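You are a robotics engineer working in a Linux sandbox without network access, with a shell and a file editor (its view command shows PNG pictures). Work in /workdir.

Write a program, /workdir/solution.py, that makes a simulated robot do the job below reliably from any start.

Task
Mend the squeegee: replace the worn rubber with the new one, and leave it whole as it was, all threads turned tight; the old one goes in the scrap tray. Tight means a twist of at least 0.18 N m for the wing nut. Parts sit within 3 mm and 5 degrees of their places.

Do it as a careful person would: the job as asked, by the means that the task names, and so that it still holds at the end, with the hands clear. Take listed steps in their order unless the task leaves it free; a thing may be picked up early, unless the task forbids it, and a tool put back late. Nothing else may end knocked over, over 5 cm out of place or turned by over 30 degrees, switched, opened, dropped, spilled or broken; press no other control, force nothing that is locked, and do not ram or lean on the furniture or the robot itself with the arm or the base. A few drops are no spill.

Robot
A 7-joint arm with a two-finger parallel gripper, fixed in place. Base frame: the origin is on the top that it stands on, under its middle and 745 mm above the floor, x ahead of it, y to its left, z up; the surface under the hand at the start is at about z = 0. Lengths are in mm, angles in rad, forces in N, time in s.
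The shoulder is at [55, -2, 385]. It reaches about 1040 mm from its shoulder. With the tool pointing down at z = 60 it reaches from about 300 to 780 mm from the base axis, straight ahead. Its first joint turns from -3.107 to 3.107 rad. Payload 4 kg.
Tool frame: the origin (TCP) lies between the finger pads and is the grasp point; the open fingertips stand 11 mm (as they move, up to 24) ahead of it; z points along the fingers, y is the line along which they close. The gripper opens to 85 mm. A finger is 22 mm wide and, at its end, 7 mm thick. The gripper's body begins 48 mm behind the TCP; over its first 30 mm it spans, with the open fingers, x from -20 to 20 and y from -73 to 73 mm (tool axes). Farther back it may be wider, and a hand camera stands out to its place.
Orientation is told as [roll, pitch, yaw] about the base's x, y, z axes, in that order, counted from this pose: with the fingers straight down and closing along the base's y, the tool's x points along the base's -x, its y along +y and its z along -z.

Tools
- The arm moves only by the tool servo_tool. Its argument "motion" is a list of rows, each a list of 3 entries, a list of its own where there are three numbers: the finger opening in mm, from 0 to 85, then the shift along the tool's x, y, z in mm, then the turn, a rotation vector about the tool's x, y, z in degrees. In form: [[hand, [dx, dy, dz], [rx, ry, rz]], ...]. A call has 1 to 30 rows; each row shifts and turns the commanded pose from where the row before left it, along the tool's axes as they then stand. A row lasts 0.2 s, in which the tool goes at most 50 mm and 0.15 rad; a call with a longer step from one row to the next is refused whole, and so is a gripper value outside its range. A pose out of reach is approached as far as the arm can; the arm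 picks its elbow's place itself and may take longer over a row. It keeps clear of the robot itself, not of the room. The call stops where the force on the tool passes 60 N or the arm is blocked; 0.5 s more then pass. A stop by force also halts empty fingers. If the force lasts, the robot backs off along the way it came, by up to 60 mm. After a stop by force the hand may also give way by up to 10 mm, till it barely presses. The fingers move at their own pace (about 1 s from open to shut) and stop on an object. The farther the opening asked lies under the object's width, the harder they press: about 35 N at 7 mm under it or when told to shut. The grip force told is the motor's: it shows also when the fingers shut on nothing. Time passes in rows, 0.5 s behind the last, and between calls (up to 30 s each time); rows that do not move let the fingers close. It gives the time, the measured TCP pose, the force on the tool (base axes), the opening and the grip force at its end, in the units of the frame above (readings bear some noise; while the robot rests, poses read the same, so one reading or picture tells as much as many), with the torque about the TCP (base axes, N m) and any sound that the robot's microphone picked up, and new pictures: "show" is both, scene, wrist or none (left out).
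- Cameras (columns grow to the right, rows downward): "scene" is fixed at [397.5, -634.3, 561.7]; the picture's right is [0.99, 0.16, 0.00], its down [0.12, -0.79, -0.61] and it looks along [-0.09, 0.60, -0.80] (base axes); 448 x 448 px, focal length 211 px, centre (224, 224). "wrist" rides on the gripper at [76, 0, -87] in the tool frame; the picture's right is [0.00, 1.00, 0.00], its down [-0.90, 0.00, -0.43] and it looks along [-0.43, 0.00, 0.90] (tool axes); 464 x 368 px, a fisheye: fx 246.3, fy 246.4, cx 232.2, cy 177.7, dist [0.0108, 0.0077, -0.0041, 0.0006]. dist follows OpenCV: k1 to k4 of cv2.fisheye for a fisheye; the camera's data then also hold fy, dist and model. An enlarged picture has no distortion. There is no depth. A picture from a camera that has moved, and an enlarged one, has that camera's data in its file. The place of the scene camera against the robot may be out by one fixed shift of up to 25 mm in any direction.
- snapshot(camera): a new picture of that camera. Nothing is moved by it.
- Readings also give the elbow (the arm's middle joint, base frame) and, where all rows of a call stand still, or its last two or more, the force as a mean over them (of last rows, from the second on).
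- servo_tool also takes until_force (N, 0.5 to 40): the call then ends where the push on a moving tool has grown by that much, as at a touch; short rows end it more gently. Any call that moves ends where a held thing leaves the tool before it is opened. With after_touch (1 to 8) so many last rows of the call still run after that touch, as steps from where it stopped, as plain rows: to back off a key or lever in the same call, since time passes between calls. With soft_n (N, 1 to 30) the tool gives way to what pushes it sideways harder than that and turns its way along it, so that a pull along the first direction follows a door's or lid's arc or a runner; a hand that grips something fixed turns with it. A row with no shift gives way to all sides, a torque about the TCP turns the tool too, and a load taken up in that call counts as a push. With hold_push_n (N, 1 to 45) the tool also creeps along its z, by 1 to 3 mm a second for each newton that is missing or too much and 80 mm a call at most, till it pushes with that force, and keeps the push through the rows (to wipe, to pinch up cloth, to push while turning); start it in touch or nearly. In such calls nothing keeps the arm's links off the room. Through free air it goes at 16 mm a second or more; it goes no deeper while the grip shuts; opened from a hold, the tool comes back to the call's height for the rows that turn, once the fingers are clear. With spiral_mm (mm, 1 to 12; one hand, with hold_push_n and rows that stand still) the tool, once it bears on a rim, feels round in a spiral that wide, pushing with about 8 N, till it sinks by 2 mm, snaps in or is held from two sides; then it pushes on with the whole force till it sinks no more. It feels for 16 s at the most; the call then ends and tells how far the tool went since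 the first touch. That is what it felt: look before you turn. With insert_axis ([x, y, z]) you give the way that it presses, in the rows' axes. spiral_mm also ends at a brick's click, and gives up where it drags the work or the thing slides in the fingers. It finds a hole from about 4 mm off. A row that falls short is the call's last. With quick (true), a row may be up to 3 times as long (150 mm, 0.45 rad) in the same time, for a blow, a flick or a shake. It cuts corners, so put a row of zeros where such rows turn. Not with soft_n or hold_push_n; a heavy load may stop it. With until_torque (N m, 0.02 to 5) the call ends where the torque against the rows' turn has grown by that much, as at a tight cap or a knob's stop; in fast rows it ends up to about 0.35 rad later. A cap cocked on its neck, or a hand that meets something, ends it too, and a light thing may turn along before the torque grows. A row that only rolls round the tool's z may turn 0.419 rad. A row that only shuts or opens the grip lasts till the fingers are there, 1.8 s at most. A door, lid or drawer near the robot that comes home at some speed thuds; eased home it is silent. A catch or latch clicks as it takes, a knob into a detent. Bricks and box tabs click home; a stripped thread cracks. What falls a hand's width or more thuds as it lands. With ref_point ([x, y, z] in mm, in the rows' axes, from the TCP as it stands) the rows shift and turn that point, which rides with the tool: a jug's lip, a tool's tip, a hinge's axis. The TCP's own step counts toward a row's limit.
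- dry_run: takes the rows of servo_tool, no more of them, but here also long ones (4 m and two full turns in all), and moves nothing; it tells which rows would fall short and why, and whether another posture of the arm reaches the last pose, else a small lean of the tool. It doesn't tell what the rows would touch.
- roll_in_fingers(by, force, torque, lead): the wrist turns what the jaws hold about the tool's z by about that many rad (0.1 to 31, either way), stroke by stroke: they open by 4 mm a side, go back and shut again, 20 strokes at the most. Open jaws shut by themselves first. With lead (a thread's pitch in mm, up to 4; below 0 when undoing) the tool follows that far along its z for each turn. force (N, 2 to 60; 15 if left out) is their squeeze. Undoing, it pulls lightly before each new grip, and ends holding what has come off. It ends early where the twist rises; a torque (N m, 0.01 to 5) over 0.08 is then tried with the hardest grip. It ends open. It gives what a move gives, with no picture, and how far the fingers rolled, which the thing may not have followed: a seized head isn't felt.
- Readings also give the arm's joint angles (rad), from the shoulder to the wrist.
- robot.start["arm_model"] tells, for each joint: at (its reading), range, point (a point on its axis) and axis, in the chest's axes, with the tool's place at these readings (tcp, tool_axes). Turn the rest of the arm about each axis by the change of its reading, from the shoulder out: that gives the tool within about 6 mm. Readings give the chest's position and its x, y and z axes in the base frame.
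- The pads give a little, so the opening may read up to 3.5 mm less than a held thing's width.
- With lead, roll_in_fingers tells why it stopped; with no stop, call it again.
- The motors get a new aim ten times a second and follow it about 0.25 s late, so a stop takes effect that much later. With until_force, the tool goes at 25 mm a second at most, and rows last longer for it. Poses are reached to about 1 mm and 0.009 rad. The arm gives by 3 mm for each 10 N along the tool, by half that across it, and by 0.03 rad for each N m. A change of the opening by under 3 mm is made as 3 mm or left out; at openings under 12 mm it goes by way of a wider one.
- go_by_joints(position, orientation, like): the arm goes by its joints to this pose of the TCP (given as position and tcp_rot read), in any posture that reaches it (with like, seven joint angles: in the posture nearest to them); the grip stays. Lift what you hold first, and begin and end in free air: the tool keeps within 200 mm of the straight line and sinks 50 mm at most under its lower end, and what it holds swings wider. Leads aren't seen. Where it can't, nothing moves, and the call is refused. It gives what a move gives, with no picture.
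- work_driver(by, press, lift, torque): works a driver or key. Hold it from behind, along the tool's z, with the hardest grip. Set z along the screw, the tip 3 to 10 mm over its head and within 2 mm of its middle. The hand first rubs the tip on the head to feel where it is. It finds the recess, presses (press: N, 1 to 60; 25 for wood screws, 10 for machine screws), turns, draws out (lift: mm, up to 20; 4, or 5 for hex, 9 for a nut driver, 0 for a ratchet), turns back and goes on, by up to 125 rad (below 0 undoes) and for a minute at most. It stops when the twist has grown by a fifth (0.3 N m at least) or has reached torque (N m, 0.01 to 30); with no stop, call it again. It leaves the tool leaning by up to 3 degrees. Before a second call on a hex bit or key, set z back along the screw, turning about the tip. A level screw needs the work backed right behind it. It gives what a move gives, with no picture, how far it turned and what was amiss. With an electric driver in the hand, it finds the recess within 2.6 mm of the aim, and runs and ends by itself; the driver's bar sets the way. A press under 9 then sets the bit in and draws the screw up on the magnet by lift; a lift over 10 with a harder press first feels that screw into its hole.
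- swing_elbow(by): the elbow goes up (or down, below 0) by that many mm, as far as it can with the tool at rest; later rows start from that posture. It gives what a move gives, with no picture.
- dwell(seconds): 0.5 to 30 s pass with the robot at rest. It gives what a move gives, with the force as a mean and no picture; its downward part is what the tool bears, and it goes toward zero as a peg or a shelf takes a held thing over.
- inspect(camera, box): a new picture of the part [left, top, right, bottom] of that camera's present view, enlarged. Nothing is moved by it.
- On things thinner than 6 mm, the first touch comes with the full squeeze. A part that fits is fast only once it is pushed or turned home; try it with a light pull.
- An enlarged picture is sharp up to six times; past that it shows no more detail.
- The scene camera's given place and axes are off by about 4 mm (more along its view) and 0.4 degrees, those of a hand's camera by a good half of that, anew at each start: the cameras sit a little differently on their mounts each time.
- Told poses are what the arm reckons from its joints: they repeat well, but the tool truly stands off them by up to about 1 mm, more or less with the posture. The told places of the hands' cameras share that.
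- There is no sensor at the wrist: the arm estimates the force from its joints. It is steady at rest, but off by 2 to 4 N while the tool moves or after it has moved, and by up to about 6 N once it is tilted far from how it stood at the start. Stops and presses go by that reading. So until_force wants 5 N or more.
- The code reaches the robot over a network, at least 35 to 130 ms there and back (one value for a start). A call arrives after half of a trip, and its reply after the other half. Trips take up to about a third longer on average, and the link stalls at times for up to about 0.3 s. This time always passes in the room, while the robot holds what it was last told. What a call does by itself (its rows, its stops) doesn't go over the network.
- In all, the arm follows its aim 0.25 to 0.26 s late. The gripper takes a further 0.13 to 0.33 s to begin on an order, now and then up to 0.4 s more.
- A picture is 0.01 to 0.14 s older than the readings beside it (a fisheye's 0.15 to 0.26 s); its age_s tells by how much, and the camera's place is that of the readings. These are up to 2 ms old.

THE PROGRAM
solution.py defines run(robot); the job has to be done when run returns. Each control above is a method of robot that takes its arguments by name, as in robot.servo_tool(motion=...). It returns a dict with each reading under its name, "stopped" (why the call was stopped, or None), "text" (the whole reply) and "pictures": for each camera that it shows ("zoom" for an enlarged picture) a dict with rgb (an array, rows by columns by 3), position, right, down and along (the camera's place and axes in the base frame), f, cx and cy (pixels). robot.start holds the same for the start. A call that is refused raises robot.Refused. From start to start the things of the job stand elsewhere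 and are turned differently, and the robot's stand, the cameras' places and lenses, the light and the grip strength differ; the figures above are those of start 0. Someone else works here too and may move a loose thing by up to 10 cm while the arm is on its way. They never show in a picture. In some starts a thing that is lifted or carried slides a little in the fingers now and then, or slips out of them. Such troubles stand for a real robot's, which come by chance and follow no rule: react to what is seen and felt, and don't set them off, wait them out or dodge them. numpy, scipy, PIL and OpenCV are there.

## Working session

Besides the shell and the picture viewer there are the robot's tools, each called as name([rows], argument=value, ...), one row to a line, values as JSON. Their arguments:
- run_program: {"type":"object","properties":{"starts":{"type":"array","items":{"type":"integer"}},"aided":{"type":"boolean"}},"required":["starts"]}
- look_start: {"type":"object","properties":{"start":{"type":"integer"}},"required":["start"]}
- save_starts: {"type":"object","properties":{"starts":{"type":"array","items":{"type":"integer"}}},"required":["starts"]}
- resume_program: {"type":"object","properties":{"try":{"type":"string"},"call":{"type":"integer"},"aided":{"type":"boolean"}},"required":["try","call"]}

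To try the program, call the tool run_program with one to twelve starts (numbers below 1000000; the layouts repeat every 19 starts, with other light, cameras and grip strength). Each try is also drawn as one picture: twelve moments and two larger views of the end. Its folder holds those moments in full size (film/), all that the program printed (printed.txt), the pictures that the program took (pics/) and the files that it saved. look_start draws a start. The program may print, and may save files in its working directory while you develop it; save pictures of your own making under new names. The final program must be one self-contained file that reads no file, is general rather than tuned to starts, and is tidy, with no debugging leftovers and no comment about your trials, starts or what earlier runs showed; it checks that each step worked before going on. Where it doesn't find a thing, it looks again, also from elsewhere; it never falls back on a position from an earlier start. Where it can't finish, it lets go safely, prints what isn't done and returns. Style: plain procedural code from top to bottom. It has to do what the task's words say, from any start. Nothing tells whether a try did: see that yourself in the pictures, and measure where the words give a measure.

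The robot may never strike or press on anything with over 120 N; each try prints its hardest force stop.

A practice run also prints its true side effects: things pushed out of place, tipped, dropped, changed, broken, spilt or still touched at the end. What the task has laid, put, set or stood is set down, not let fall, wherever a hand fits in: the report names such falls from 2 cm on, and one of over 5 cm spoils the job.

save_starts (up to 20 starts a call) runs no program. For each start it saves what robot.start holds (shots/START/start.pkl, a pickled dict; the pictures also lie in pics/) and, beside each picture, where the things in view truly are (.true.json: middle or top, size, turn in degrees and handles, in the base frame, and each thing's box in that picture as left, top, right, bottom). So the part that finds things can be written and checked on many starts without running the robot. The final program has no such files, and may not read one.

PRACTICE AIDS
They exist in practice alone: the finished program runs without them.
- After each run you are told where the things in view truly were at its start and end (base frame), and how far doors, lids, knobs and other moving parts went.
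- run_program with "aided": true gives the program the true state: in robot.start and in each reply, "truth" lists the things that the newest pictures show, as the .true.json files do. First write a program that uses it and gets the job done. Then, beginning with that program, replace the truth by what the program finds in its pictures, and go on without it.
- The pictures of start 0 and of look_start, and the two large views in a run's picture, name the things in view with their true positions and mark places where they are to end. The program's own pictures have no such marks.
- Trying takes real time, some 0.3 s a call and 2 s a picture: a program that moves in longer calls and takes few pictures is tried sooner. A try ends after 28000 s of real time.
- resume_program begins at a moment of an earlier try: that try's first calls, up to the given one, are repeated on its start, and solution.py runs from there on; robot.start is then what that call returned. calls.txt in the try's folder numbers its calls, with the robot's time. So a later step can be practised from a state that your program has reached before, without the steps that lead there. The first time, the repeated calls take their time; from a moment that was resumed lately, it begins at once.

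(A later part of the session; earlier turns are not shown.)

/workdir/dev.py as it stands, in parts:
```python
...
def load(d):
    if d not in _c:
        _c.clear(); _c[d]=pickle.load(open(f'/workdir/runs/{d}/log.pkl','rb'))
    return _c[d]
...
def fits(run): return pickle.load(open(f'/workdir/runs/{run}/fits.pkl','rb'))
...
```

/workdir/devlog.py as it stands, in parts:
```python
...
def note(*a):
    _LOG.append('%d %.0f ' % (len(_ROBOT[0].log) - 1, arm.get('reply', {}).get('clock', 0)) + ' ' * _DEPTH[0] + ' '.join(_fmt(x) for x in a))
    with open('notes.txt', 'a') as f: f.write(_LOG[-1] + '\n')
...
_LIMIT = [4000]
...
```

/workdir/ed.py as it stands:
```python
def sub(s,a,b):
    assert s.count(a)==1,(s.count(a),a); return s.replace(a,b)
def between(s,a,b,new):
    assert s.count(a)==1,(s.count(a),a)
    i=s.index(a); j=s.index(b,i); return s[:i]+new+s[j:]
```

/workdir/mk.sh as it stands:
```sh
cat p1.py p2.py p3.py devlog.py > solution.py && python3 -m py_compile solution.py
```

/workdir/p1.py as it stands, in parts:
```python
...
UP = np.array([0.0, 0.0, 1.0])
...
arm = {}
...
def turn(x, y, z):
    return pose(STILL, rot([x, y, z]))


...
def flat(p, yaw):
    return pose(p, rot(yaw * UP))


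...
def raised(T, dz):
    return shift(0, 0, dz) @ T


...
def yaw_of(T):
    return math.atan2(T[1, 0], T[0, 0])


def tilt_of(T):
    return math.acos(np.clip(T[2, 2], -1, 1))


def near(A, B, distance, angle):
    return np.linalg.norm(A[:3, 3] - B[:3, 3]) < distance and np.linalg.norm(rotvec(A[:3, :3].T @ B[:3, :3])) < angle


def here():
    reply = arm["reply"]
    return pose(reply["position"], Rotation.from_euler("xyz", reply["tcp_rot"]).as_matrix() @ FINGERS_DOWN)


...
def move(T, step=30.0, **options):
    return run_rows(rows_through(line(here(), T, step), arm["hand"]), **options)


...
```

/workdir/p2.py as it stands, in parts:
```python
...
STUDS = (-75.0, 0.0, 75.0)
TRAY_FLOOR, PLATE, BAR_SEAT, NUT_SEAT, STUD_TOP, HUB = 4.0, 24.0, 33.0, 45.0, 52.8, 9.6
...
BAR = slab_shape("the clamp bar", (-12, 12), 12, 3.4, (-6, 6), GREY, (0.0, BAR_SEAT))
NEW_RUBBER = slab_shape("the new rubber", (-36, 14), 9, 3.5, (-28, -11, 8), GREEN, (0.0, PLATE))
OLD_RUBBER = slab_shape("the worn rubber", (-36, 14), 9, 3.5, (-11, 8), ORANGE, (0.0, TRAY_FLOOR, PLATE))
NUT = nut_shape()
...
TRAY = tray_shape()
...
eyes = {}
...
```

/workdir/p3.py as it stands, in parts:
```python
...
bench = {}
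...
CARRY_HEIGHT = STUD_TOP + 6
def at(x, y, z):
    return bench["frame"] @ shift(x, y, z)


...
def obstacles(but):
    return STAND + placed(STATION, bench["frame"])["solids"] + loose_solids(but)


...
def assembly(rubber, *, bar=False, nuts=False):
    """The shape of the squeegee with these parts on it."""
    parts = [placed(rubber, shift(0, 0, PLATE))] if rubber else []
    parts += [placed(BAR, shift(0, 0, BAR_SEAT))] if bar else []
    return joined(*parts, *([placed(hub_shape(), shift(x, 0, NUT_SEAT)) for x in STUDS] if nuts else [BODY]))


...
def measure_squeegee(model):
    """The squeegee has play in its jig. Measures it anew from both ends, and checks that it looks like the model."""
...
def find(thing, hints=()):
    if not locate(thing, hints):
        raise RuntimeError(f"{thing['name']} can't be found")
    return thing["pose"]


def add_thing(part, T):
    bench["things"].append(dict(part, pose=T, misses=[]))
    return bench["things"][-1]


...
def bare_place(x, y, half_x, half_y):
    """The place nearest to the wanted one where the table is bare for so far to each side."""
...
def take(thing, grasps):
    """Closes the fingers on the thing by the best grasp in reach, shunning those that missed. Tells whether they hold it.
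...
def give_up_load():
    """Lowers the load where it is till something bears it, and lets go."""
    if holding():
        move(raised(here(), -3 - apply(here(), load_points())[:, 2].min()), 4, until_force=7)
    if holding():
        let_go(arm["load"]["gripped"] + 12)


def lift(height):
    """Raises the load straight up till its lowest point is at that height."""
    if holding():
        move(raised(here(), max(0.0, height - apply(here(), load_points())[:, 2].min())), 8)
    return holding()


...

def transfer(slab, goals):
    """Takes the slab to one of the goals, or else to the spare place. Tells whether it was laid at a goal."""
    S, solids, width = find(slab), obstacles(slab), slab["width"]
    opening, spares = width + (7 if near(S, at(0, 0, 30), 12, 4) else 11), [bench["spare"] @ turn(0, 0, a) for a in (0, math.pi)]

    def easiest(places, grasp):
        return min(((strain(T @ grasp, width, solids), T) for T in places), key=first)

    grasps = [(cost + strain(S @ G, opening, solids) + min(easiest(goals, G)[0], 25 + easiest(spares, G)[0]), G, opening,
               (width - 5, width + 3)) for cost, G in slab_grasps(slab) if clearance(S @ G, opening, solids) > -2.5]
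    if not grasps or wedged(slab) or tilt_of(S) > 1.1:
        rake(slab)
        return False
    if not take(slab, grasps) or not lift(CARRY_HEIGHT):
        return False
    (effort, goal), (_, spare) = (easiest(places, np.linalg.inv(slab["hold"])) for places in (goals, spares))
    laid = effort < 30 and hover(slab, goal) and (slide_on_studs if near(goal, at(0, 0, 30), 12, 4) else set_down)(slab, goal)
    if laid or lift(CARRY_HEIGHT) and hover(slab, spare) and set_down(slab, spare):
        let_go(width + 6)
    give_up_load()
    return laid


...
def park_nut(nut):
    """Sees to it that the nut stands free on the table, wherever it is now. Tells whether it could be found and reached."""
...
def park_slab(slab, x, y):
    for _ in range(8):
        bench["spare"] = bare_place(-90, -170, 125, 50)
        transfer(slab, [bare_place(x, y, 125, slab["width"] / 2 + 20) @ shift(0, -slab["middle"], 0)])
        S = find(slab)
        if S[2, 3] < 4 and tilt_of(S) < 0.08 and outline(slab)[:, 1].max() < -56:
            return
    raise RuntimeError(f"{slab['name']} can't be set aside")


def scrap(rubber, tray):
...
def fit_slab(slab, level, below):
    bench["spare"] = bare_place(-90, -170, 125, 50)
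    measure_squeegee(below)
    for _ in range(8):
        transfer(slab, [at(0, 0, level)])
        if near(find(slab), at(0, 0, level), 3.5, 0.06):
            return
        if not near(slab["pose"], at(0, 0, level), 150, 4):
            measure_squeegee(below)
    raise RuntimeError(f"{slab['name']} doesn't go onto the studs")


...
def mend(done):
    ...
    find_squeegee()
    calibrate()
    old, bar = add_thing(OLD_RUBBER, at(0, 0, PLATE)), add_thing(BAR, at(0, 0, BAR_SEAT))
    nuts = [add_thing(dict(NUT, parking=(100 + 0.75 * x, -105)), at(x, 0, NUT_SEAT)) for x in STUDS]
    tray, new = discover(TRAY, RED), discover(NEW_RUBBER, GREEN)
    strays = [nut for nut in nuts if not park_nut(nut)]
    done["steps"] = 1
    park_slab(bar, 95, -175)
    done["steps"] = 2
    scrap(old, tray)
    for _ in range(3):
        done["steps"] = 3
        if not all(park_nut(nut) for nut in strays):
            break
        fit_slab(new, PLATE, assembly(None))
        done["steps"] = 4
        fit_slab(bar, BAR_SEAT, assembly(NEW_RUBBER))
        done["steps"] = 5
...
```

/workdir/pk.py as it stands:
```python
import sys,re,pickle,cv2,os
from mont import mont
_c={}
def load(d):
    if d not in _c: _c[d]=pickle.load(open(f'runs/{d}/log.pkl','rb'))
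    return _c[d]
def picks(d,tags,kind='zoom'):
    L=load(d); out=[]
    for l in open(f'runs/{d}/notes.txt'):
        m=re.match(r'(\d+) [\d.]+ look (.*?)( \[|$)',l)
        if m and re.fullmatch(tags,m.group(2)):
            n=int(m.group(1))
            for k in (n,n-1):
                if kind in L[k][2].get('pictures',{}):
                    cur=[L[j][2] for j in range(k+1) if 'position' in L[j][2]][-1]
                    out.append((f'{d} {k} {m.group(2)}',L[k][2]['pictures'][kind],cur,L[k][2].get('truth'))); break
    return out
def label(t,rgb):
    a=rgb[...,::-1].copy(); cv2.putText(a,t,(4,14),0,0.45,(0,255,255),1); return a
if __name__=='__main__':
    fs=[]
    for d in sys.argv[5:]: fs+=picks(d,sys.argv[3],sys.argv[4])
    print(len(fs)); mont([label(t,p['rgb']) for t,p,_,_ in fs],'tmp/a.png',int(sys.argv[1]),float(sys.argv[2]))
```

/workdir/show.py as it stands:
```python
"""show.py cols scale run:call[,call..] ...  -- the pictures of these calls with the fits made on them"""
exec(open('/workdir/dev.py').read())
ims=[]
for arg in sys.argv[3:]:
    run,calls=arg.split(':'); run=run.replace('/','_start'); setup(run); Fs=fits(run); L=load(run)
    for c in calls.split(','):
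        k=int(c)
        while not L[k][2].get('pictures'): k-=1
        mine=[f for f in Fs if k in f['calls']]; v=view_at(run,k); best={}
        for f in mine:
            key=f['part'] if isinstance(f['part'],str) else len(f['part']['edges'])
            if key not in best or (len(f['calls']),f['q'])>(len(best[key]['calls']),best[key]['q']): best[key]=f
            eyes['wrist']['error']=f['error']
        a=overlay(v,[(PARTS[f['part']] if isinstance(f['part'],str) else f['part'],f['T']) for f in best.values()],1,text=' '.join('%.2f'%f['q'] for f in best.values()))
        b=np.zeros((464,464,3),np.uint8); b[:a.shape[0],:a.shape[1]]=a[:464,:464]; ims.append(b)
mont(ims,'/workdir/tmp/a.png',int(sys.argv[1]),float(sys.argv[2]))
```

```bash
cd /workdir && cat old/trial_nutdrop.py; cat t31.py; cat dev.py | head -60
```

```text
import random as _random
_rng = _random.Random(_START)
_LIMIT[0] = 3000
def mend(done):
    find_squeegee(); calibrate()
    old, bar = add_thing(OLD_RUBBER, at(0, 0, PLATE)), add_thing(BAR, at(0, 0, BAR_SEAT))
    nuts = [add_thing(dict(NUT, parking=(100 + 0.75 * x, -105)), at(x, 0, NUT_SEAT)) for x in STUDS]
    tray, new = discover(TRAY, RED), discover(NEW_RUBBER, GREEN)
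    nut = nuts[0]
    park_nut(nut)
    for k in range(7):
        if not take_by_wings(nut, 0.0): park_nut(nut); continue
        lift(40)
        p = at(_rng.uniform(-40, 110), _rng.uniform(-150, -110), _rng.uniform(52, 62))[:3, 3]
        Ts = [facing(p, r) @ turn(s * 0.9, 0, 0) for r in (-0.3, 0.0, 0.3) for s in (-1, 1)]
        _rng.shuffle(Ts)
        T = min(Ts, key=lambda T: round(strain(T, 20, obstacles(nut)) / 5))
        carry(T); grip(14); note('FORCED DROP', nut); grip(0); holding(); nut['misses'] = []
        if not park_nut(nut): break
exec(open('/workdir/dev.py').read())
import glob
def take(thing,grasps):
    c,G,op,w=min(grasps,key=first); T=thing['pose']@G
    P=apply(np.linalg.inv(G),[[16.8,0,11.9],[16.2,0,16.5],[-16.8,0,11.9],[-16.2,0,16.5]])
    print('   n',len(grasps),'cost %.0f op %d lean %.2f hold %.2f clear %.1f'%(c,op,math.pi-tilt_of(T),math.pi-tilt_of(G),clearance(T,op,obstacles(thing))),'x',P[:,0].round(0),'dep',(23-P[:,2]).round(0),'yt %.2f'%T[2,1],end=''); return False
for run in sys.argv[1:]:
    run=run.replace('/','_start')
    setup(run); Fs=fits(run)
    N=[f for f in Fs if f['part']=='a wing nut' and f['q']>0.68 and len(f['calls'])==2]
    bench.update(frame=N[0]['frame'],things=[]); add_thing(OLD_RUBBER,at(0,0,24)); add_thing(BAR,at(0,0,33)); nut=add_thing(NUT,np.eye(4))
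    seen=[]
    for f in N:
        T=f['T']; B=on_bench(T)
        if any(near(T,s,6,0.3) for s in seen) or on_stud(T) or tilt_of(T)<0.2 and (B[1,3]<-52 or B[2,3]>30): continue
        seen.append(T); nut['pose']=T
        print(run[2]+run[-3:],B[:3,3].round(),'yaw %.0f tilt %.0f low %.1f'%(math.degrees(yaw_of(B)),math.degrees(tilt_of(T)),outline(nut)[:,2].min()),'W' if wedged(nut) else '',end='')
        t0=time.time(); pick_up_nut(nut); print()
print(time.time()-t0)
import sys,os,pickle,time
exec(open('/workdir/p1.py').read()+open('/workdir/p2.py').read()+open('/workdir/p3.py').read())
from pk import picks,label
from mont import mont
np.set_printoptions(precision=2,suppress=True,linewidth=200)
_c={}
def load(d):
    if d not in _c:
        _c.clear(); _c[d]=pickle.load(open(f'/workdir/runs/{d}/log.pkl','rb'))
    return _c[d]
def dec(p): return dict(p,rgb=cv2.imdecode(p['rgb'],1)) if p['rgb'].ndim<3 else p
def setup(run):
    s=load(run)[0][2] if isinstance(run,str) else run
    class R: start=s
    begin(R); set_up_cameras({k:dec(p) for k,p in s['pictures'].items()})
def view_at(run,k):
    L=load(run); arm['reply']=[L[j][2] for j in range(k+1) if 'position' in L[j][2]][-1]
    p=dec(list(L[k][2]['pictures'].values())[-1]); v=make_view(p,L[k][1].get('camera','wrist'))
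    v.update(tag=f'{run} {k}',raw=p['rgb'],tool=here(),truth=L[k][2].get('truth'),reply=arm['reply']); return v
def views(run,tags):
    out=[]
    for t,p,cur,tr in picks(run,tags):
        arm['reply']=cur; v=make_view(p,'wrist'); v.update(tag=t,raw=p['rgb'],tool=here(),truth=tr,reply=cur); out.append(v)
    return out
def fits(run): return pickle.load(open(f'/workdir/runs/{run}/fits.pkl','rb'))
PARTS={p['name']:p for p in (BAR,NEW_RUBBER,OLD_RUBBER,NUT,TRAY)}
def trueF(run):
    b=[x for x in load(run)[0][2]['truth'] if x['name']=='clamp bar'][0]
    return flat([*b['centre'][:2],0],math.radians(b['yaw']))
def overlay(v,items,scale=2,crop=None,text=''):
    a=cv2.resize(v['raw'][...,::-1],None,fx=scale,fy=scale,interpolation=cv2.INTER_CUBIC).copy()
    for part,T in items:
        e,_=visible(part,T,v); p=e[:,:3]
        if not len(p): continue
        o,w=edge_offsets(v,e,0.35)
        for q,ww in zip((project(v,p)+0.5)*scale-0.5,w):
            cv2.circle(a,tuple(np.round(q*16).astype(int)),20,(0,int(255*ww),int(255*(1-ww))),-1,cv2.LINE_AA,4)
    if crop: a=a[crop[1]*scale:crop[3]*scale,crop[0]*scale:crop[2]*scale].copy()
    cv2.putText(a,v['tag'].replace('_start','/')+' '+text,(4,14),0,0.45,(0,255,255),1)
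    return a
def six(T): return np.r_[T[:3,3],np.degrees(rotvec(T[:3,:3]))]
def calibrated(run):
    setup(run); eyes['wrist']['error'],F=pickle.load(open('/workdir/tmp/mounts.pkl','rb'))[run]; return F
def tru(v,name,near=None):
    c=[x for x in v['truth'] if x['name']==name]
    if not c: return None
    return min(c,key=lambda x:np.linalg.norm(np.array(x['centre'])-near)) if near is not None else c[0]
R6=['006_start%d'%i for i in (0,1,3,8,9,11,13,14)]; R7=['007_start%d'%i for i in (0,1,6,9,13,14)]
```

```bash
cd /workdir && cp p3.py old/p3_v23.py && python3 - <<'EOF'
from ed import *
s=open('p3.py').read()
s=between(s,'def transfer(slab, goals):','    def easiest(places, grasp):','''def by_studs(T):
    return near(T, at(0, 0, BAR_SEAT), 15, 4)


def draw_up(slab):
    """Lifts the held slab. One that sits cocked on the studs is set level first, or it would jam and take the squeegee along."""
    S = slab["pose"]
    if by_studs(S) and tilt_of(S) > 0.04:
        high_corner = 110 * abs(S[2, 0]) + slab["width"] / 2 * abs(S[2, 1])
        move(flat(S[:3, 3] + high_corner * UP, yaw_of(S)) @ np.linalg.inv(slab["hold"]), 1.5)
    return lift(CARRY_HEIGHT)


def transfer(slab, goals):
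    """Takes the slab to one of the goals, or else to a spare place. Tells whether it was laid at a goal."""
    spare = bare_place(-90, -170, 125, 50)
    S, solids, width = find(slab), obstacles(slab), slab["width"]
    opening, spares = width + (7 if by_studs(S) else 11), [spare @ turn(0, 0, a) for a in (0, math.pi)]

''')
s=sub(s,'if not take(slab, grasps) or not lift(CARRY_HEIGHT):','if not take(slab, grasps) or not draw_up(slab):')
s=sub(s,'(slide_on_studs if near(goal, at(0, 0, 30), 12, 4) else set_down)','(slide_on_studs if by_studs(goal) else set_down)')
s=sub(s,'''        bench["spare"] = bare_place(-90, -170, 125, 50)
        transfer(slab, [bare''','''        transfer(slab, [bare''')
s=sub(s,'''    bench["spare"] = bare_place(-90, -170, 125, 50)
    measure_squeegee(below)''','''    measure_squeegee(below)''')
s=sub(s,'''    done["steps"] = 2
    scrap(old, tray)''','''    strays = [nut for nut in strays if not park_nut(nut)]
    done["steps"] = 2
    scrap(old, tray)''')
open('p3.py','w').write(s)
EOF
diff old/p3_v23.py p3.py; grep -n '"spare"' p3.py
```

```text
466a467,479
> def by_studs(T):
>     return near(T, at(0, 0, BAR_SEAT), 15, 4)
> 
> 
> def draw_up(slab):
>     """Lifts the held slab. One that sits cocked on the studs is set level first, or it would jam and take the squeegee along."""
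>     S = slab["pose"]
>     if by_studs(S) and tilt_of(S) > 0.04:
>         high_corner = 110 * abs(S[2, 0]) + slab["width"] / 2 * abs(S[2, 1])
>         move(flat(S[:3, 3] + high_corner * UP, yaw_of(S)) @ np.linalg.inv(slab["hold"]), 1.5)
>     return lift(CARRY_HEIGHT)
> 
> 
468c481,482
<     """Takes the slab to one of the goals, or else to the spare place. Tells whether it was laid at a goal."""
---
>     """Takes the slab to one of the goals, or else to a spare place. Tells whether it was laid at a goal."""
>     spare = bare_place(-90, -170, 125, 50)
470c484
<     opening, spares = width + (7 if near(S, at(0, 0, 30), 12, 4) else 11), [bench["spare"] @ turn(0, 0, a) for a in (0, math.pi)]
---
>     opening, spares = width + (7 if by_studs(S) else 11), [spare @ turn(0, 0, a) for a in (0, math.pi)]
480c494
<     if not take(slab, grasps) or not lift(CARRY_HEIGHT):
---
>     if not take(slab, grasps) or not draw_up(slab):
483c497
<     laid = effort < 30 and hover(slab, goal) and (slide_on_studs if near(goal, at(0, 0, 30), 12, 4) else set_down)(slab, goal)
---
>     laid = effort < 30 and hover(slab, goal) and (slide_on_studs if by_studs(goal) else set_down)(slab, goal)
710d723
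<         bench["spare"] = bare_place(-90, -170, 125, 50)
729d741
<     bench["spare"] = bare_place(-90, -170, 125, 50)
767a780
>     strays = [nut for nut in strays if not park_nut(nut)]
```

```bash
cd /workdir && ls old | tr '\n' ' '; sed -n '560,565p;629,634p' runs/023_start763/calls.txt | cut -c1-160; grep -E "study (a wing|the new)" runs/023_start763/notes.txt | awk '$1<562' | cut -c1-120 | awk '{k=$7" "$8; print}' | tail -42 | head -42 | awk 'NR%3==1'
```

```text
aided.py final_v22.py motion.py p1_v1.py p1_v11.py p1_v13.py p1_v14.py p1_v16.py p1_v17.py p1_v22.py p2_v1.py p2_v11.py p2_v13.py p2_v14.py p2_v16.py p2_v17.py p2_v22.py p3_v1.py p3_v11.py p3_v13.py p3_v14.py p3_v16.py p3_v17.py p3_v22.py p3_v23.py trial_drop.py trial_hard.py trial_hard_last.py trial_nutdrop.py trial_rebuild.py 560 957.6 s servo_tool
561 958.7 s dwell
562 958.8 s inspect
563 963.0 s servo_tool
564 964.1 s dwell
565 964.1 s inspect
629 1051.7 s servo_tool
630 1052.8 s dwell
631 1052.8 s inspect
632 1056.7 s servo_tool
633 1057.8 s dwell
634 1057.9 s inspect
47 67  study the new rubber = (0.95 <-141.4 -256.5 0.0 y-173.2 t0.0>) err [-1.3, 0.7, -0.5] yaw -0 tilt 0
125 230  study a wing nut = (0.8 <44.1 -104.9 -0.0 y59.7 t0.0>) err [-0.5, 0.4, 0.2] yaw -0 tilt 0
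212 408  study a wing nut = (0.33 <13.8 21.2 38.4 y-4.8 t19.7>) err [9.5, 20.6, -3.9] yaw 84 tilt 98
242 446  study a wing nut = (0.85 <13.7 3.9 53.1 y-89.4 t98.5>) err [-0.1, -0.3, 0.8] yaw -0 tilt 98
266 480  study a wing nut = (0.83 <13.9 3.5 53.7 y-89.2 t98.4>) err [0.1, -0.7, 1.4] yaw -0 tilt 98
287 507  study a wing nut = (0.81 <13.6 3.8 53.1 y-89.2 t98.3>) err [-0.2, -0.4, 0.7] yaw -0 tilt 98
311 539  study a wing nut = (0.86 <14.0 3.5 53.9 y-89.3 t98.5>) err [0.2, -0.7, 1.5] yaw -0 tilt 98
332 565  study a wing nut = (0.83 <13.6 3.9 52.9 y-89.3 t98.3>) err [-0.2, -0.3, 0.5] yaw -0 tilt 98
356 597  study a wing nut = (0.84 <13.4 4.1 53.0 y-89.3 t98.3>) err [-0.4, -0.1, 0.6] yaw -0 tilt 98
377 622  study a wing nut = (0.79 <13.2 4.2 52.3 y-89.3 t98.3>) err [-0.6, 0.0, -0.1] yaw -0 tilt 98
401 654  study a wing nut = (0.81 <74.4 0.1 45.0 y179.8 t0.0>) err [-0.2, 0.4, 0.2] yaw -0 tilt 0
480 830  study a wing nut = (0.86 <137.6 -87.3 9.7 y-117.8 t114.2>) err [-0.5, -0.1, 0.9] yaw 0 tilt 114
```

```bash
cd /workdir && cat > trial.py <<'EOF'
_LIMIT[0] = 3500
_L0 = _pickle.load(open('/workdir/runs/023_start763/log.pkl', 'rb')); _F0 = _pickle.load(open('/workdir/runs/023_start763/fits.pkl', 'rb'))
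_begin0, _cams0 = begin, set_up_cameras
def begin(robot):
    class R: start = _L0[0][2]
    _begin0(R); _cams0({k: dict(p, rgb=cv2.imdecode(p['rgb'], 1)) for k, p in R.start['pictures'].items()})
    arm.update(robot=robot, reply=robot.dwell(seconds=0.5), hand=85.0)
def set_up_cameras(p): pass
def run(robot):
    begin(robot)
    done = {}
    try: mend(done); print('mended')
    except RuntimeError as e: print('stopped', e); give_up_load()
    move(raised(here(), max(0.0, 220 - here()[2, 3])))
def mend(done):
    f = [f for f in _F0 if max(f['calls']) <= 562][-1]
    eyes['wrist']['error'] = f['error']; bench.update(frame=f['frame'], things=[])
    last = lambda name, p: [x['T'] for x in _F0 if x['part'] == name and max(x['calls']) <= 562 and x['q'] > 0.6 and (p is None or near(x['T'], at(*p), 45, 4))][-1]
    old, bar = add_thing(OLD_RUBBER, at(0, 0, PLATE)), add_thing(BAR, last('the clamp bar', None))
    nuts = [add_thing(dict(NUT, parking=(100 + 0.75 * x, -105)), last('a wing nut', p)) for x, p in zip(STUDS, ((44, -105, 0), (13, 4, 53), (157, -105, 0)))]
    tray, new = add_thing(TRAY, last('the scrap tray', None)), add_thing(NEW_RUBBER, last('the new rubber', None))
    strays = [nuts[1]]
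    if arm['reply']['clock'] < 1000: strays = [nut for nut in strays if not park_nut(nut)]
    else: old['misses'].append(at(0, -11, 47))
    scrap(old, tray)
    note('strays', [park_nut(nut) for nut in strays])
    measure_squeegee(assembly(None))
EOF
sh mk.sh
```

```text
(no output)
```

resume_program(try="023_start763", call=630, aided=true)

```text
start 763: the program ran to its end; ended at 1479 s after 301 calls; force stops 0; side effects: none; picture: runs/024_start763/film.png
truly, at the start (base frame, mm): new rubber middle [318.0, -381.0, 5.0], turned -173.0 degrees; clamp bar middle [460.0, -135.0, 39.0], turned 0.0 degrees; wing nut middle [385.0, -135.0, 54.0], turned 0.0 degrees; wing nut middle [460.0, -135.0, 54.0], turned 0.0 degrees; worn rubber middle [460.0, -146.0, 29.0], turned 0.0 degrees; scrap top [780.0, -135.0, 4.0], turned 0.0 degrees; wooden rest middle [306.0, -265.0, 8.0], turned -31.0 degrees
truly, at the end (base frame, mm): new rubber middle [318.0, -381.0, 5.0], turned -173.0 degrees; clamp bar middle [565.0, -309.0, 6.0], turned 0.0 degrees; wing nut middle [504.0, -240.0, 9.0], turned 60.0 degrees; wing nut middle [440.0, -219.0, 9.0], turned 117.0 degrees; wing nut middle [651.0, -253.0, 9.0], turned -89.0 degrees; worn rubber middle [779.0, -133.0, 9.0], turned 0.0 degrees; scrap top [781.0, -135.0, 4.0], turned 0.0 degrees; squeegee handle middle [460.0, -99.0, 34.0], turned 0.0 degrees; wooden rest middle [306.0, -265.0, 8.0], turned -31.0 degrees; leaflet middle [379.0, 186.0, 133.0], turned -3.0 degrees; scrap tray middle [781.0, -135.0, 13.0], turned 0.0 degrees
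Lost hold of a wing nut.
mended
```

```bash
cd /workdir && cut -c1-220 runs/024_start763/notes.txt | head -70
```

```text
7 1059 study the scrap tray = (0.83 <320.0 2.7 -0.0 y-0.0 t0.0>) err [-0.7, 3.1, -0.5] yaw -0 tilt 0
7 1059 > transfer the worn rubber (<320.0 13.7 4.0 y-0.0 t0.0> <319.9 -8.3 4.0 y180.0 t0.0>)
10 1064  bare_place -90 = <111.0 -252.0 0.0 y-0.0 t0.0>
16 1071  study the worn rubber = (0.71 <-2.0 0.5 28.2 y-0.3 t9.9>) err [-1.8, 0.2, 0.8] yaw -0 tilt 11
21 1080  take the worn rubber = True ([-31.15, -11.01, 23.68] lean 0.09 roll 0.53 p [425.9, -148.6, 49.7] F [1.1, 0.8, 1.3] Tz 0.03 w 48.0 j [-0.7, 0.9, -0.3, 2.0, 0.1, 0.2, 0.5])
23 1084      lifted way 15.0 18 <288.8 2.7 82.5 y-0.0 t175.0>
28 1090    best_fit model = (0.83 <322.2 15.4 62.1 y-0.3 t0.9>)
30 1092   check_hold the worn rubber = True (0.78 [-0.29, -0.12, -0.41, 0.0, 0.02, 0.02] err [1.1, 0.7, 4.3] yaw -0 tilt 1)
33 1095       STOP row 29: touch () p [746.8, -132.3, 28.2] F [-0.2, -0.1, 0.4] Tz 0.15 w 49.9 j [-0.2, 1.3, -0.0, 0.8, 0.0, 1.0, 0.2]
33 1101   lower <287.1 2.1 25.1 y0.1 t176.0> = 3.14 p [746.8, -132.3, 28.2] F [-0.2, -0.1, 0.4] Tz 0.15 w 49.9 j [-0.2, 1.3, -0.0, 0.8, 0.0, 1.0, 0.2]
33 1101  set_down the worn rubber = True
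35 1104 transfer = True
41 1110 study the scrap tray = (0.84 <321.1 2.2 -0.0 y-0.1 t0.0>) err [-0.6, 2.6, -0.5] yaw -0 tilt 0
47 1116 study the worn rubber = (0.94 <318.7 13.0 4.0 y-0.2 t0.0>) err [-0.9, 0.3, -0.5] yaw -0 tilt 0
47 1116 > park_nut a wing nut
65 1136  study a wing nut = (0.75 <5.7 31.9 31.3 y-37.2 t97.8>) err [-0.7, 1.1, 0.0] yaw 1 tilt 98
68 1142  bare_place 100.0 = <108.0 -96.0 0.0 y-0.0 t0.0>
74 1150  study a wing nut = (0.77 <5.3 32.3 30.2 y-36.8 t96.2>) err [-1.0, 1.4, -0.8] yaw 1 tilt 98
74 1150  pick_up_nut a wing nut = False
80 1156  study a wing nut = (0.76 <5.2 32.6 29.9 y-37.3 t98.4>) err [-1.2, 1.8, -1.4] yaw 1 tilt 98
83 1162  bare_place 100.0 = <111.0 -96.0 0.0 y-0.0 t0.0>
89 1169  study a wing nut = (0.77 <5.9 32.0 31.2 y-36.8 t96.4>) err [-0.4, 1.1, 0.2] yaw 1 tilt 98
89 1169  pick_up_nut a wing nut = False
95 1176  study a wing nut = (0.76 <6.2 31.7 31.8 y-37.2 t97.5>) err [-0.2, 0.9, 0.6] yaw 1 tilt 98
98 1182  bare_place 100.0 = <111.0 -96.0 0.0 y-0.0 t0.0>
104 1189  study a wing nut = (0.76 <5.7 32.3 30.9 y-37.3 t98.9>) err [-0.7, 1.6, -0.5] yaw 1 tilt 98
104 1189  pick_up_nut a wing nut = False
110 1195  study a wing nut = (0.76 <5.5 32.5 30.3 y-37.0 t97.2>) err [-0.9, 1.6, -0.9] yaw 1 tilt 98
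113 1201  bare_place 100.0 = <111.0 -96.0 0.0 y-0.0 t0.0>
119 1208  study a wing nut = (0.77 <5.9 31.8 31.2 y-37.2 t96.2>) err [-0.4, 0.9, 0.2] yaw 1 tilt 98
119 1208  pick_up_nut a wing nut = False
125 1214  study a wing nut = (0.76 <6.3 31.6 31.5 y-37.1 t95.8>) err [-0.1, 0.7, 0.5] yaw 1 tilt 98
128 1220  bare_place 100.0 = <111.0 -96.0 0.0 y-0.0 t0.0>
134 1228  study a wing nut = (0.77 <5.7 32.1 31.4 y-36.9 t97.7>) err [-0.6, 1.2, 0.1] yaw 1 tilt 98
134 1228  pick_up_nut a wing nut = False
140 1234  study a wing nut = (0.78 <5.7 31.8 31.3 y-37.0 t96.6>) err [-0.6, 0.9, 0.2] yaw 1 tilt 98
143 1240  bare_place 100.0 = <108.0 -96.0 0.0 y-0.0 t0.0>
149 1247  study a wing nut = (0.77 <5.6 32.3 30.4 y-36.9 t96.4>) err [-0.8, 1.4, -0.7] yaw 1 tilt 98
149 1247  pick_up_nut a wing nut = False
155 1254  study a wing nut = (0.76 <5.8 31.9 31.1 y-37.1 t97.3>) err [-0.6, 1.1, -0.0] yaw 1 tilt 98
158 1259  bare_place 100.0 = <111.0 -96.0 0.0 y-0.0 t0.0>
164 1266  study a wing nut = (0.77 <5.7 32.0 31.2 y-36.8 t96.0>) err [-0.6, 1.0, 0.2] yaw 1 tilt 98
164 1266  pick_up_nut a wing nut = False
170 1273  study a wing nut = (0.76 <5.6 32.1 31.0 y-36.8 t96.6>) err [-0.7, 1.2, -0.0] yaw 1 tilt 98
173 1279  bare_place 100.0 = <111.0 -96.0 0.0 y-0.0 t0.0>
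179 1286  study a wing nut = (0.76 <5.8 32.1 31.4 y-36.9 t96.9>) err [-0.5, 1.2, 0.3] yaw 1 tilt 98
184 1296   take a wing nut = True ([-1.1, 16.26, 14.44] lean 1.69 roll -1.29 p [456.9, -116.9, 48.2] F [-2.8, 1.0, 8.2] Tz -0.04 w 18.9 j [-0.1, 0.9, 0.3, 2.0, -0.7, 0.4, -0.6])
186 1299  pick_up_nut a wing nut = True
186 1299  > stand_nut a wing nut <111.0 -96.0 0.0 y-0.0 t0.0>
186 1299       lifted way 15.0 23 <101.2 -99.5 58.5 y0.0 t118.1>
190 1306       STOP row 17: touch () p [560.6, -234.3, 24.4] F [1.0, -1.0, 0.1] Tz 0.27 w 18.2 j [-1.2, 1.5, -0.4, 2.0, 0.7, -0.9, 0.6]
190 1310   lower <101.2 -99.5 24.5 y0.0 t118.1> = -0.11 p [560.6, -234.3, 24.4] F [1.0, -1.0, 0.1] Tz 0.27 w 18.2 j [-1.2, 1.5, -0.4, 2.0, 0.7, -0.9, 0.6]
192 1312  stand_nut = None
210 1334  study a wing nut = (0.3 <129.9 -93.3 -0.0 y-0.5 t0.0>) err [3.3, 10.0, 4.2] yaw -6 tilt 114
210 1334  SEARCH a wing nut <111.0 -96.0 0.0 y60.2 t0.0>
213 1340  candidate <125.0 -94.0 7.8 y5.8 t112.2>
219 1348  study a wing nut = (0.8 <125.2 -94.1 9.4 y5.9 t113.9>) err [-0.6, 0.8, 0.6] yaw -0 tilt 114
222 1353  bare_place 100.0 = <-21.0 -84.0 0.0 y-0.0 t0.0>
228 1361  study a wing nut = (0.79 <125.3 -94.1 9.5 y6.0 t113.7>) err [-0.4, 0.8, 0.7] yaw 0 tilt 114
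233 1371   take a wing nut = True ([-0.11, 21.36, 8.25] lean 1.5 roll -0.84 p [586.7, -245.0, 25.9] F [-0.4, 1.4, 2.3] Tz 0.09 w 34.6 j [-0.7, 1.4, -0.2, 0.8, -0.2, 1.3, -0.8])
235 1373  pick_up_nut a wing nut = True
235 1373  > stand_nut a wing nut <-21.0 -84.0 0.0 y-0.0 t0.0>
235 1373       lifted way 15.0 25 <-37.7 -93.9 53.0 y30.0 t118.1>
236 1373       STOP row 1: the held thing left the tool () p [586.7, -245.5, 58.4] F [-1.1, -0.1, 0.2] Tz -0.15 w 0.0 j [-0.7, 1.3, -0.2, 0.8, -0.2, 1.3, -0.8]
236 1374   go_to <-37.7 -93.9 53.0 y30.0 t118.1> = False p [586.7, -245.5, 58.4] F [-1.1, -0.1, 0.2] Tz -0.15 w 0.0 j [-0.7, 1.3, -0.2, 0.8, -0.2, 1.3, -0.8]
238 1377   LOST a wing nut <125.7 -94.8 0.0 y5.9 t0.0>
238 1377  stand_nut = None
256 1400  study a wing nut = (0.29 <141.2 -113.7 -0.0 y27.8 t0.0>) err [14.5, -0.4, 4.2] yaw 2 tilt 114
256 1400  SEARCH a wing nut <125.7 -94.8 0.0 y5.9 t0.0>
259 1405  candidate <121.1 -104.8 7.4 y27.3 t101.5>
```

resume_program(try="023_start763", call=561, aided=true)

```text
start 763: the program ran to its end; ended at 2671 s after 1427 calls; force stops 0; side effects: none; picture: runs/025_start763/film.png
truly, at the start (base frame, mm): new rubber middle [318.0, -381.0, 5.0], turned -173.0 degrees; clamp bar middle [460.0, -135.0, 39.0], turned 0.0 degrees; wing nut middle [385.0, -135.0, 54.0], turned 0.0 degrees; wing nut middle [460.0, -135.0, 54.0], turned 0.0 degrees; worn rubber middle [460.0, -146.0, 29.0], turned 0.0 degrees; scrap top [780.0, -135.0, 4.0], turned 0.0 degrees; wooden rest middle [306.0, -265.0, 8.0], turned -31.0 degrees
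truly, at the end (base frame, mm): new rubber middle [318.0, -381.0, 5.0], turned -173.0 degrees; clamp bar middle [565.0, -309.0, 6.0], turned 0.0 degrees; wing nut middle [504.0, -240.0, 9.0], turned 60.0 degrees; wing nut middle [440.0, -218.0, 9.0], turned -50.0 degrees; wing nut middle [651.0, -253.0, 9.0], turned -89.0 degrees; worn rubber middle [780.0, -133.0, 9.0], turned 0.0 degrees; scrap top [781.0, -135.0, 4.0], turned 0.0 degrees; squeegee handle middle [459.0, -100.0, 34.0], turned 0.0 degrees; wooden rest middle [306.0, -265.0, 8.0], turned -31.0 degrees; leaflet middle [379.0, 186.0, 133.0], turned -3.0 degrees; scrap tray middle [781.0, -135.0, 13.0], turned 0.0 degrees
Missed the worn rubber.
Lost hold of a wing nut.
Missed a wing nut.
Lost hold of a wing nut.
mended
```

```bash
cd /workdir && grep -vE "bare_place|lifted way" runs/025_start763/notes.txt | cut -c1-170 | awk '{k=$3" "$4" "$5" "$6; if(k!=p && k!=pp) print; pp=p; p=k}' | head -60; python3 show.py 2 1 024/763:62,65
```

```text
1 960 > park_nut a wing nut
19 977  study a wing nut = (0.39 <-4.7 33.2 47.3 y2.9 t116.3>) err [-5.0, 1.6, 2.2] yaw 39 tilt 94
19 977  SEARCH a wing nut <13.4 4.0 52.8 y-89.3 t98.4>
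22 982  candidate <12.9 23.3 54.5 y-52.8 t100.6>
34 995  study a wing nut = (0.48 <10.9 28.8 46.8 y-41.0 t91.4>) err [2.2, -1.8, 5.5] yaw -5 tilt 94
34 995  candidate <6.9 36.3 35.1 y-48.2 t99.7>
40 1000  candidate <0.8 50.5 7.1 y-52.8 t94.2>
55 1015  candidate <-63.8 -26.8 17.0 y-167.1 t95.0>
61 1022  candidate <-88.3 -26.3 16.9 y-153.6 t95.8>
67 1027  candidate <-17.6 -10.3 8.9 y-1.5 t112.4>
88 1048  candidate <48.9 -111.2 28.2 y65.3 t1.4>
106 1075  candidate <43.0 -111.1 17.0 y89.3 t87.7>
124 1093  candidate <48.6 -111.1 27.6 y-119.1 t5.9>
145 1117  candidate <1.4 50.6 8.7 y-52.2 t102.8>
157 1130  candidate <0.4 50.9 7.3 y-49.4 t96.7>
169 1141  candidate <-0.4 52.5 9.3 y-44.3 t106.9>
184 1157  candidate <118.0 -14.2 53.9 y103.6 t95.0>
190 1164  candidate <111.5 6.3 7.6 y104.8 t95.8>
202 1175  candidate <115.4 -5.3 35.4 y101.2 t97.0>
226 1200  candidate <-112.6 51.9 53.1 y85.5 t50.8>
232 1207  candidate <-112.1 58.3 65.6 y-93.9 t176.4>
238 1212  candidate <-111.5 58.4 66.4 y83.6 t176.1>
253 1229  candidate <53.3 -108.4 25.5 y-122.2 t3.6>
289 1267  candidate <140.8 -36.1 52.2 y-141.6 t50.2>
310 1290  candidate <144.0 60.4 46.4 y89.8 t177.7>
322 1302  candidate <139.1 62.9 46.8 y-77.1 t177.1>
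343 1324  candidate <-141.6 -12.2 8.2 y88.0 t103.1>
352 1336  candidate <-39.2 -201.4 5.4 y-161.6 t48.9>
364 1349  candidate <-38.0 -202.4 5.6 y-170.0 t47.5>
376 1359  candidate <-33.8 -198.6 16.8 y-43.1 t88.4>
391 1376  candidate <139.0 -23.2 17.3 y-57.8 t91.7>
412 1401  candidate <-189.7 -80.6 65.0 y139.7 t175.7>
418 1408  candidate <-145.3 -104.7 5.4 y-33.2 t48.8>
436 1425  candidate <-183.5 -83.5 66.0 y-47.7 t178.6>
445 1434  candidate <-128.3 98.1 17.0 y80.5 t94.0>
451 1442  candidate <-116.8 64.6 46.9 y-78.0 t177.7>
460 1452  candidate <-69.9 -151.4 17.0 y179.2 t81.4>
466 1460  candidate <-32.9 -204.4 16.8 y170.5 t84.5>
472 1466  candidate <-33.8 -198.6 16.8 y-114.0 t85.3>
487 1487  candidate <121.7 -155.4 52.4 y-2.5 t49.3>
496 1499  candidate <195.9 -122.2 26.7 y92.2 t4.7>
508 1514  candidate <195.9 -122.1 26.7 y-88.2 t4.7>
520 1527  candidate <195.6 -124.4 17.2 y-23.4 t92.4>
535 1545  candidate <138.8 71.6 46.7 y-100.8 t175.8>
547 1558  candidate <138.8 71.6 46.6 y79.7 t175.9>
559 1569  candidate <145.8 57.3 65.7 y-97.9 t176.4>
580 1591  candidate <-133.7 -213.6 5.6 y10.2 t45.6>
586 1599  candidate <-135.0 -211.2 28.0 y-1.6 t2.8>
598 1610  candidate <-148.5 -215.1 5.7 y11.2 t49.9>
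607 1623  candidate <219.0 -159.6 16.9 y176.7 t84.9>
613 1631  candidate <216.4 -151.2 17.2 y117.4 t92.2>
625 1644  candidate <216.4 -163.2 17.0 y32.6 t90.5>
640 1664  candidate <-210.9 -48.8 6.8 y-27.5 t99.6>
652 1676  candidate <-214.9 -46.4 6.7 y-28.9 t99.6>
658 1682  candidate <-217.5 -43.3 9.2 y-4.0 t109.3>
679 1704  candidate <-29.2 -209.1 17.0 y78.3 t90.4>
685 1712  candidate <-24.3 -208.4 16.8 y89.2 t89.8>
697 1724  candidate <-32.1 -209.7 17.0 y22.4 t95.7>
706 1735  candidate <239.6 45.1 55.9 y-0.3 t119.2>
712 1742  candidate <243.6 45.0 56.0 y-0.6 t119.3>Traceback (most recent call last):
  File "/workdir/show.py", line 5, in <module>
    run,calls=arg.split(':'); run=run.replace('/','_start'); setup(run); Fs=fits(run); L=load(run)
                                                             ~~~~~^^^^^
  File "<string>", line 15, in setup
  File "<string>", line 355, in set_up_cameras
KeyError: 'wrist'
```

View /workdir/tmp/a.png

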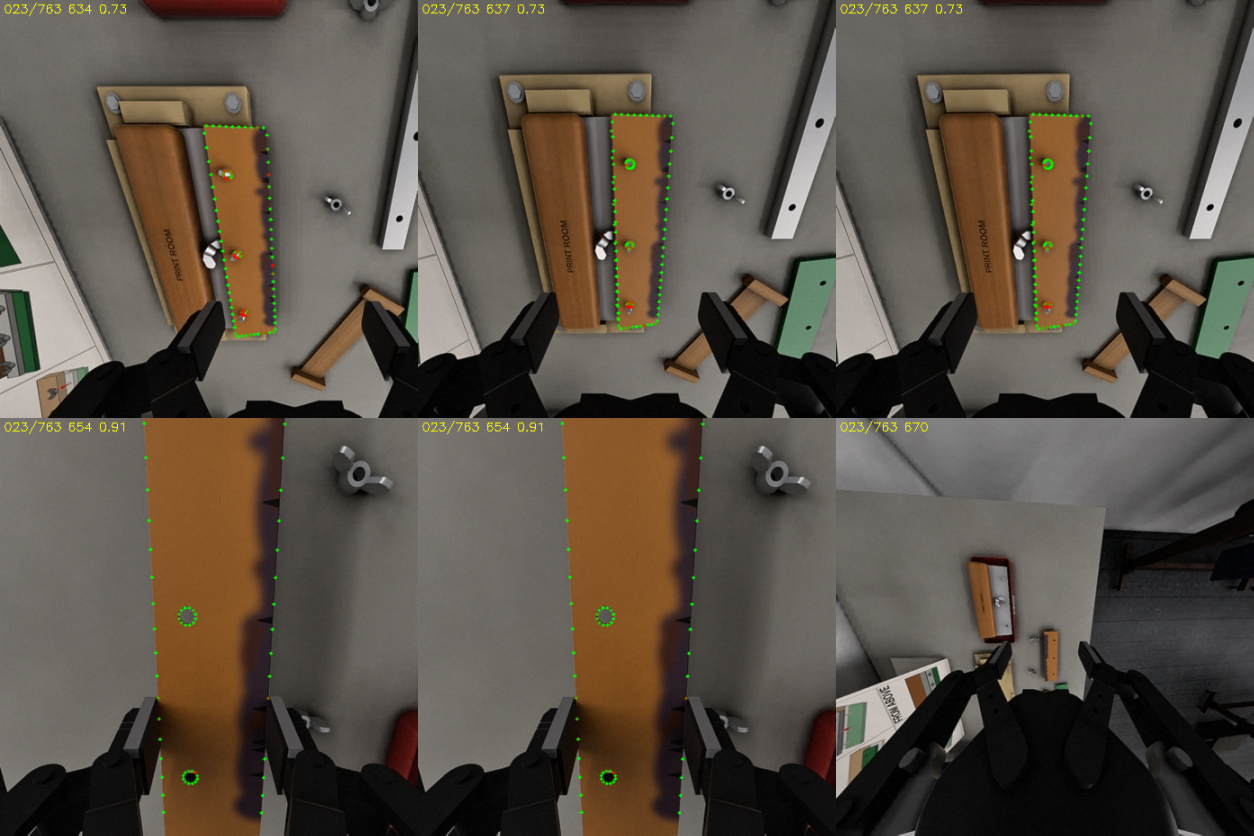

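```bash
cd /workdir && python3 - <<'EOF'
from ed import *
s=open('dev.py').read()
s=sub(s,"    s=load(run)[0][2] if isinstance(run,str) else run\n","    s=load(run)[0][2] if isinstance(run,str) else run\n    if 'wrist' not in s.get('pictures',{}): s=load('023_'+run[4:])[0][2]\n")
open('dev.py','w').write(s)
EOF
python3 show.py 3 0.9 024/763:62,65 025/763:16,19,31,34; tail -42 runs/025_start763/notes.txt | grep -vE "bare_place|lifted way" | cut -c1-150; python3 - <<'EOF'
import json,glob
for f in glob.glob('/workdir/shots/0/*.true.json')[:1]:
    print(open(f).read()[:1500])
EOF
```

```text
1287 2456       SWING (140.1 -399.1 494.2) (311.0 -284.0 568.2) None p [544.0, -234.5, 114.5] F [0.4, 0.1, 1.2] Tz 0.03 w 24.0 j [-0.8, 1.1, 0.0, 2.2,
1293 2468  study a wing nut = (0.1 <124.1 -101.2 0.0 y-138.3 t0.0>) err [-67.5, 17.1, 0.2] yaw -49 tilt 0
1293 2468  SEARCH a wing nut <107.2 -90.2 0.0 y50.1 t0.0>
1296 2474  candidate <146.1 -108.6 18.9 y-23.7 t178.7>
1302 2481  study a wing nut = (0.81 <146.5 -108.6 18.5 y-23.3 t178.1>) err [-45.4, 9.9, 0.3] yaw 66 tilt 0
1311 2494  study a wing nut = (0.82 <146.5 -108.6 19.0 y-23.3 t178.1>) err [-45.4, 10.0, 0.8] yaw 66 tilt 0
1316 2505       STOP row 1: the held thing left the tool () p [603.1, -250.9, 26.3] F [-0.1, 0.1, 1.2] Tz -0.03 w 0.0 j [-0.9, 1.3, -0.6, 1.1, 0.2, 1.
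1318 2510   take a wing nut = False ([0.33, 8.26, -7.72] lean 2.7 roll -1.32 p [600.3, -259.1, 69.4] F [0.2, -0.5, -0.6] Tz -0.03 w 43.2 j [-0.9, 1.3,
1318 2510  pick_up_nut a wing nut = False
1336 2529  study a wing nut = (0.33 <157.2 -91.1 16.1 y-8.7 t168.9>) err [-2.6, 3.9, 1.0] yaw 29 tilt 98
1336 2529  SEARCH a wing nut <146.5 -108.4 18.7 y-23.4 t178.2>
1339 2533  candidate <163.5 -88.8 7.2 y-37.4 t92.7>
1345 2540  study a wing nut = (0.82 <164.8 -89.0 8.1 y-37.9 t98.6>) err [0.4, 0.3, 0.7] yaw 0 tilt 98
1354 2554  study a wing nut = (0.81 <164.8 -88.8 7.6 y-38.5 t97.7>) err [0.3, 0.5, 0.4] yaw -0 tilt 98
1359 2566   take a wing nut = True ([-2.5, 20.17, 12.74] lean 1.5 roll -1.78 p [615.7, -236.5, 25.8] F [0.2, -1.6, 1.6] Tz 0.04 w 34.6 j [-0.7, 1.2, -
1361 2568  pick_up_nut a wing nut = True
1361 2568  > stand_nut a wing nut <-18.0 -84.0 0.0 y-0.0 t0.0>
1362 2568       STOP row 1: the held thing left the tool () p [614.9, -235.9, 66.3] F [-1.6, -0.7, 1.6] Tz -0.02 w 0.0 j [-0.7, 1.1, -0.4, 1.2, 0.2, 0
1362 2569   go_to <-32.9 -91.3 56.8 y30.0 t118.1> = False p [614.9, -235.9, 66.3] F [-1.6, -0.7, 1.6] Tz -0.02 w 0.0 j [-0.7, 1.1, -0.4, 1.2, 0.2, 0.8
1364 2572   LOST a wing nut <164.0 -88.3 0.0 y-38.5 t0.0>
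1364 2572  stand_nut = None
1382 2593  study a wing nut = (0.25 <164.2 -92.5 -0.0 y-31.8 t0.0>) err [15.6, 3.9, 3.2] yaw -13 tilt 98
1382 2593  SEARCH a wing nut <164.0 -88.3 0.0 y-38.5 t0.0>
1385 2598  candidate <150.3 -86.8 5.3 y-19.2 t96.2>
1391 2604  study a wing nut = (0.8 <151.7 -87.0 7.4 y-20.0 t97.6>) err [0.1, 0.6, 0.2] yaw -1 tilt 98
1400 2618  study a wing nut = (0.79 <151.8 -87.2 7.8 y-20.1 t97.5>) err [0.2, 0.4, 0.6] yaw -1 tilt 98
1405 2628   take a wing nut = True ([3.54, 19.09, 10.62] lean 1.4 roll -1.31 p [607.2, -234.8, 25.6] F [-1.2, -0.8, 3.3] Tz -0.03 w 34.6 j [-0.8, 1.3,
1407 2631  pick_up_nut a wing nut = True
1407 2631  > stand_nut a wing nut <-18.0 -84.0 0.0 y-0.0 t0.0>
1411 2638       STOP row 14: touch () p [425.9, -227.7, 20.7] F [0.8, -1.0, 1.5] Tz 0.31 w 34.6 j [-2.0, 2.0, -1.2, 1.8, 1.1, 0.6, 1.2]
1411 2642   lower <-33.3 -92.7 18.3 y30.0 t118.1> = 2.41 p [425.9, -227.7, 20.7] F [0.8, -1.0, 1.5] Tz 0.31 w 34.6 j [-2.0, 2.0, -1.2, 1.8, 1.1, 0.6, 
1413 2644  stand_nut = None
1414 2644       SWING (-134.0 -349.0 253.0) (-15.1 -409.2 447.9) None p [411.0, -236.4, 55.2] F [1.0, -0.9, 0.3] Tz 0.23 w 49.3 j [-1.7, 1.4, -0.6, 1.
1420 2656  study a wing nut = (0.76 <-19.7 -83.3 -0.0 y-50.0 t0.0>) err [-0.3, 0.0, 0.2] yaw 0 tilt 0
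1420 2656 park_nut = True
1420 2656 strays (True)
1426 2669 measure_squeegee model = None (0.83 [458.57, -134.85] -0.14)
```

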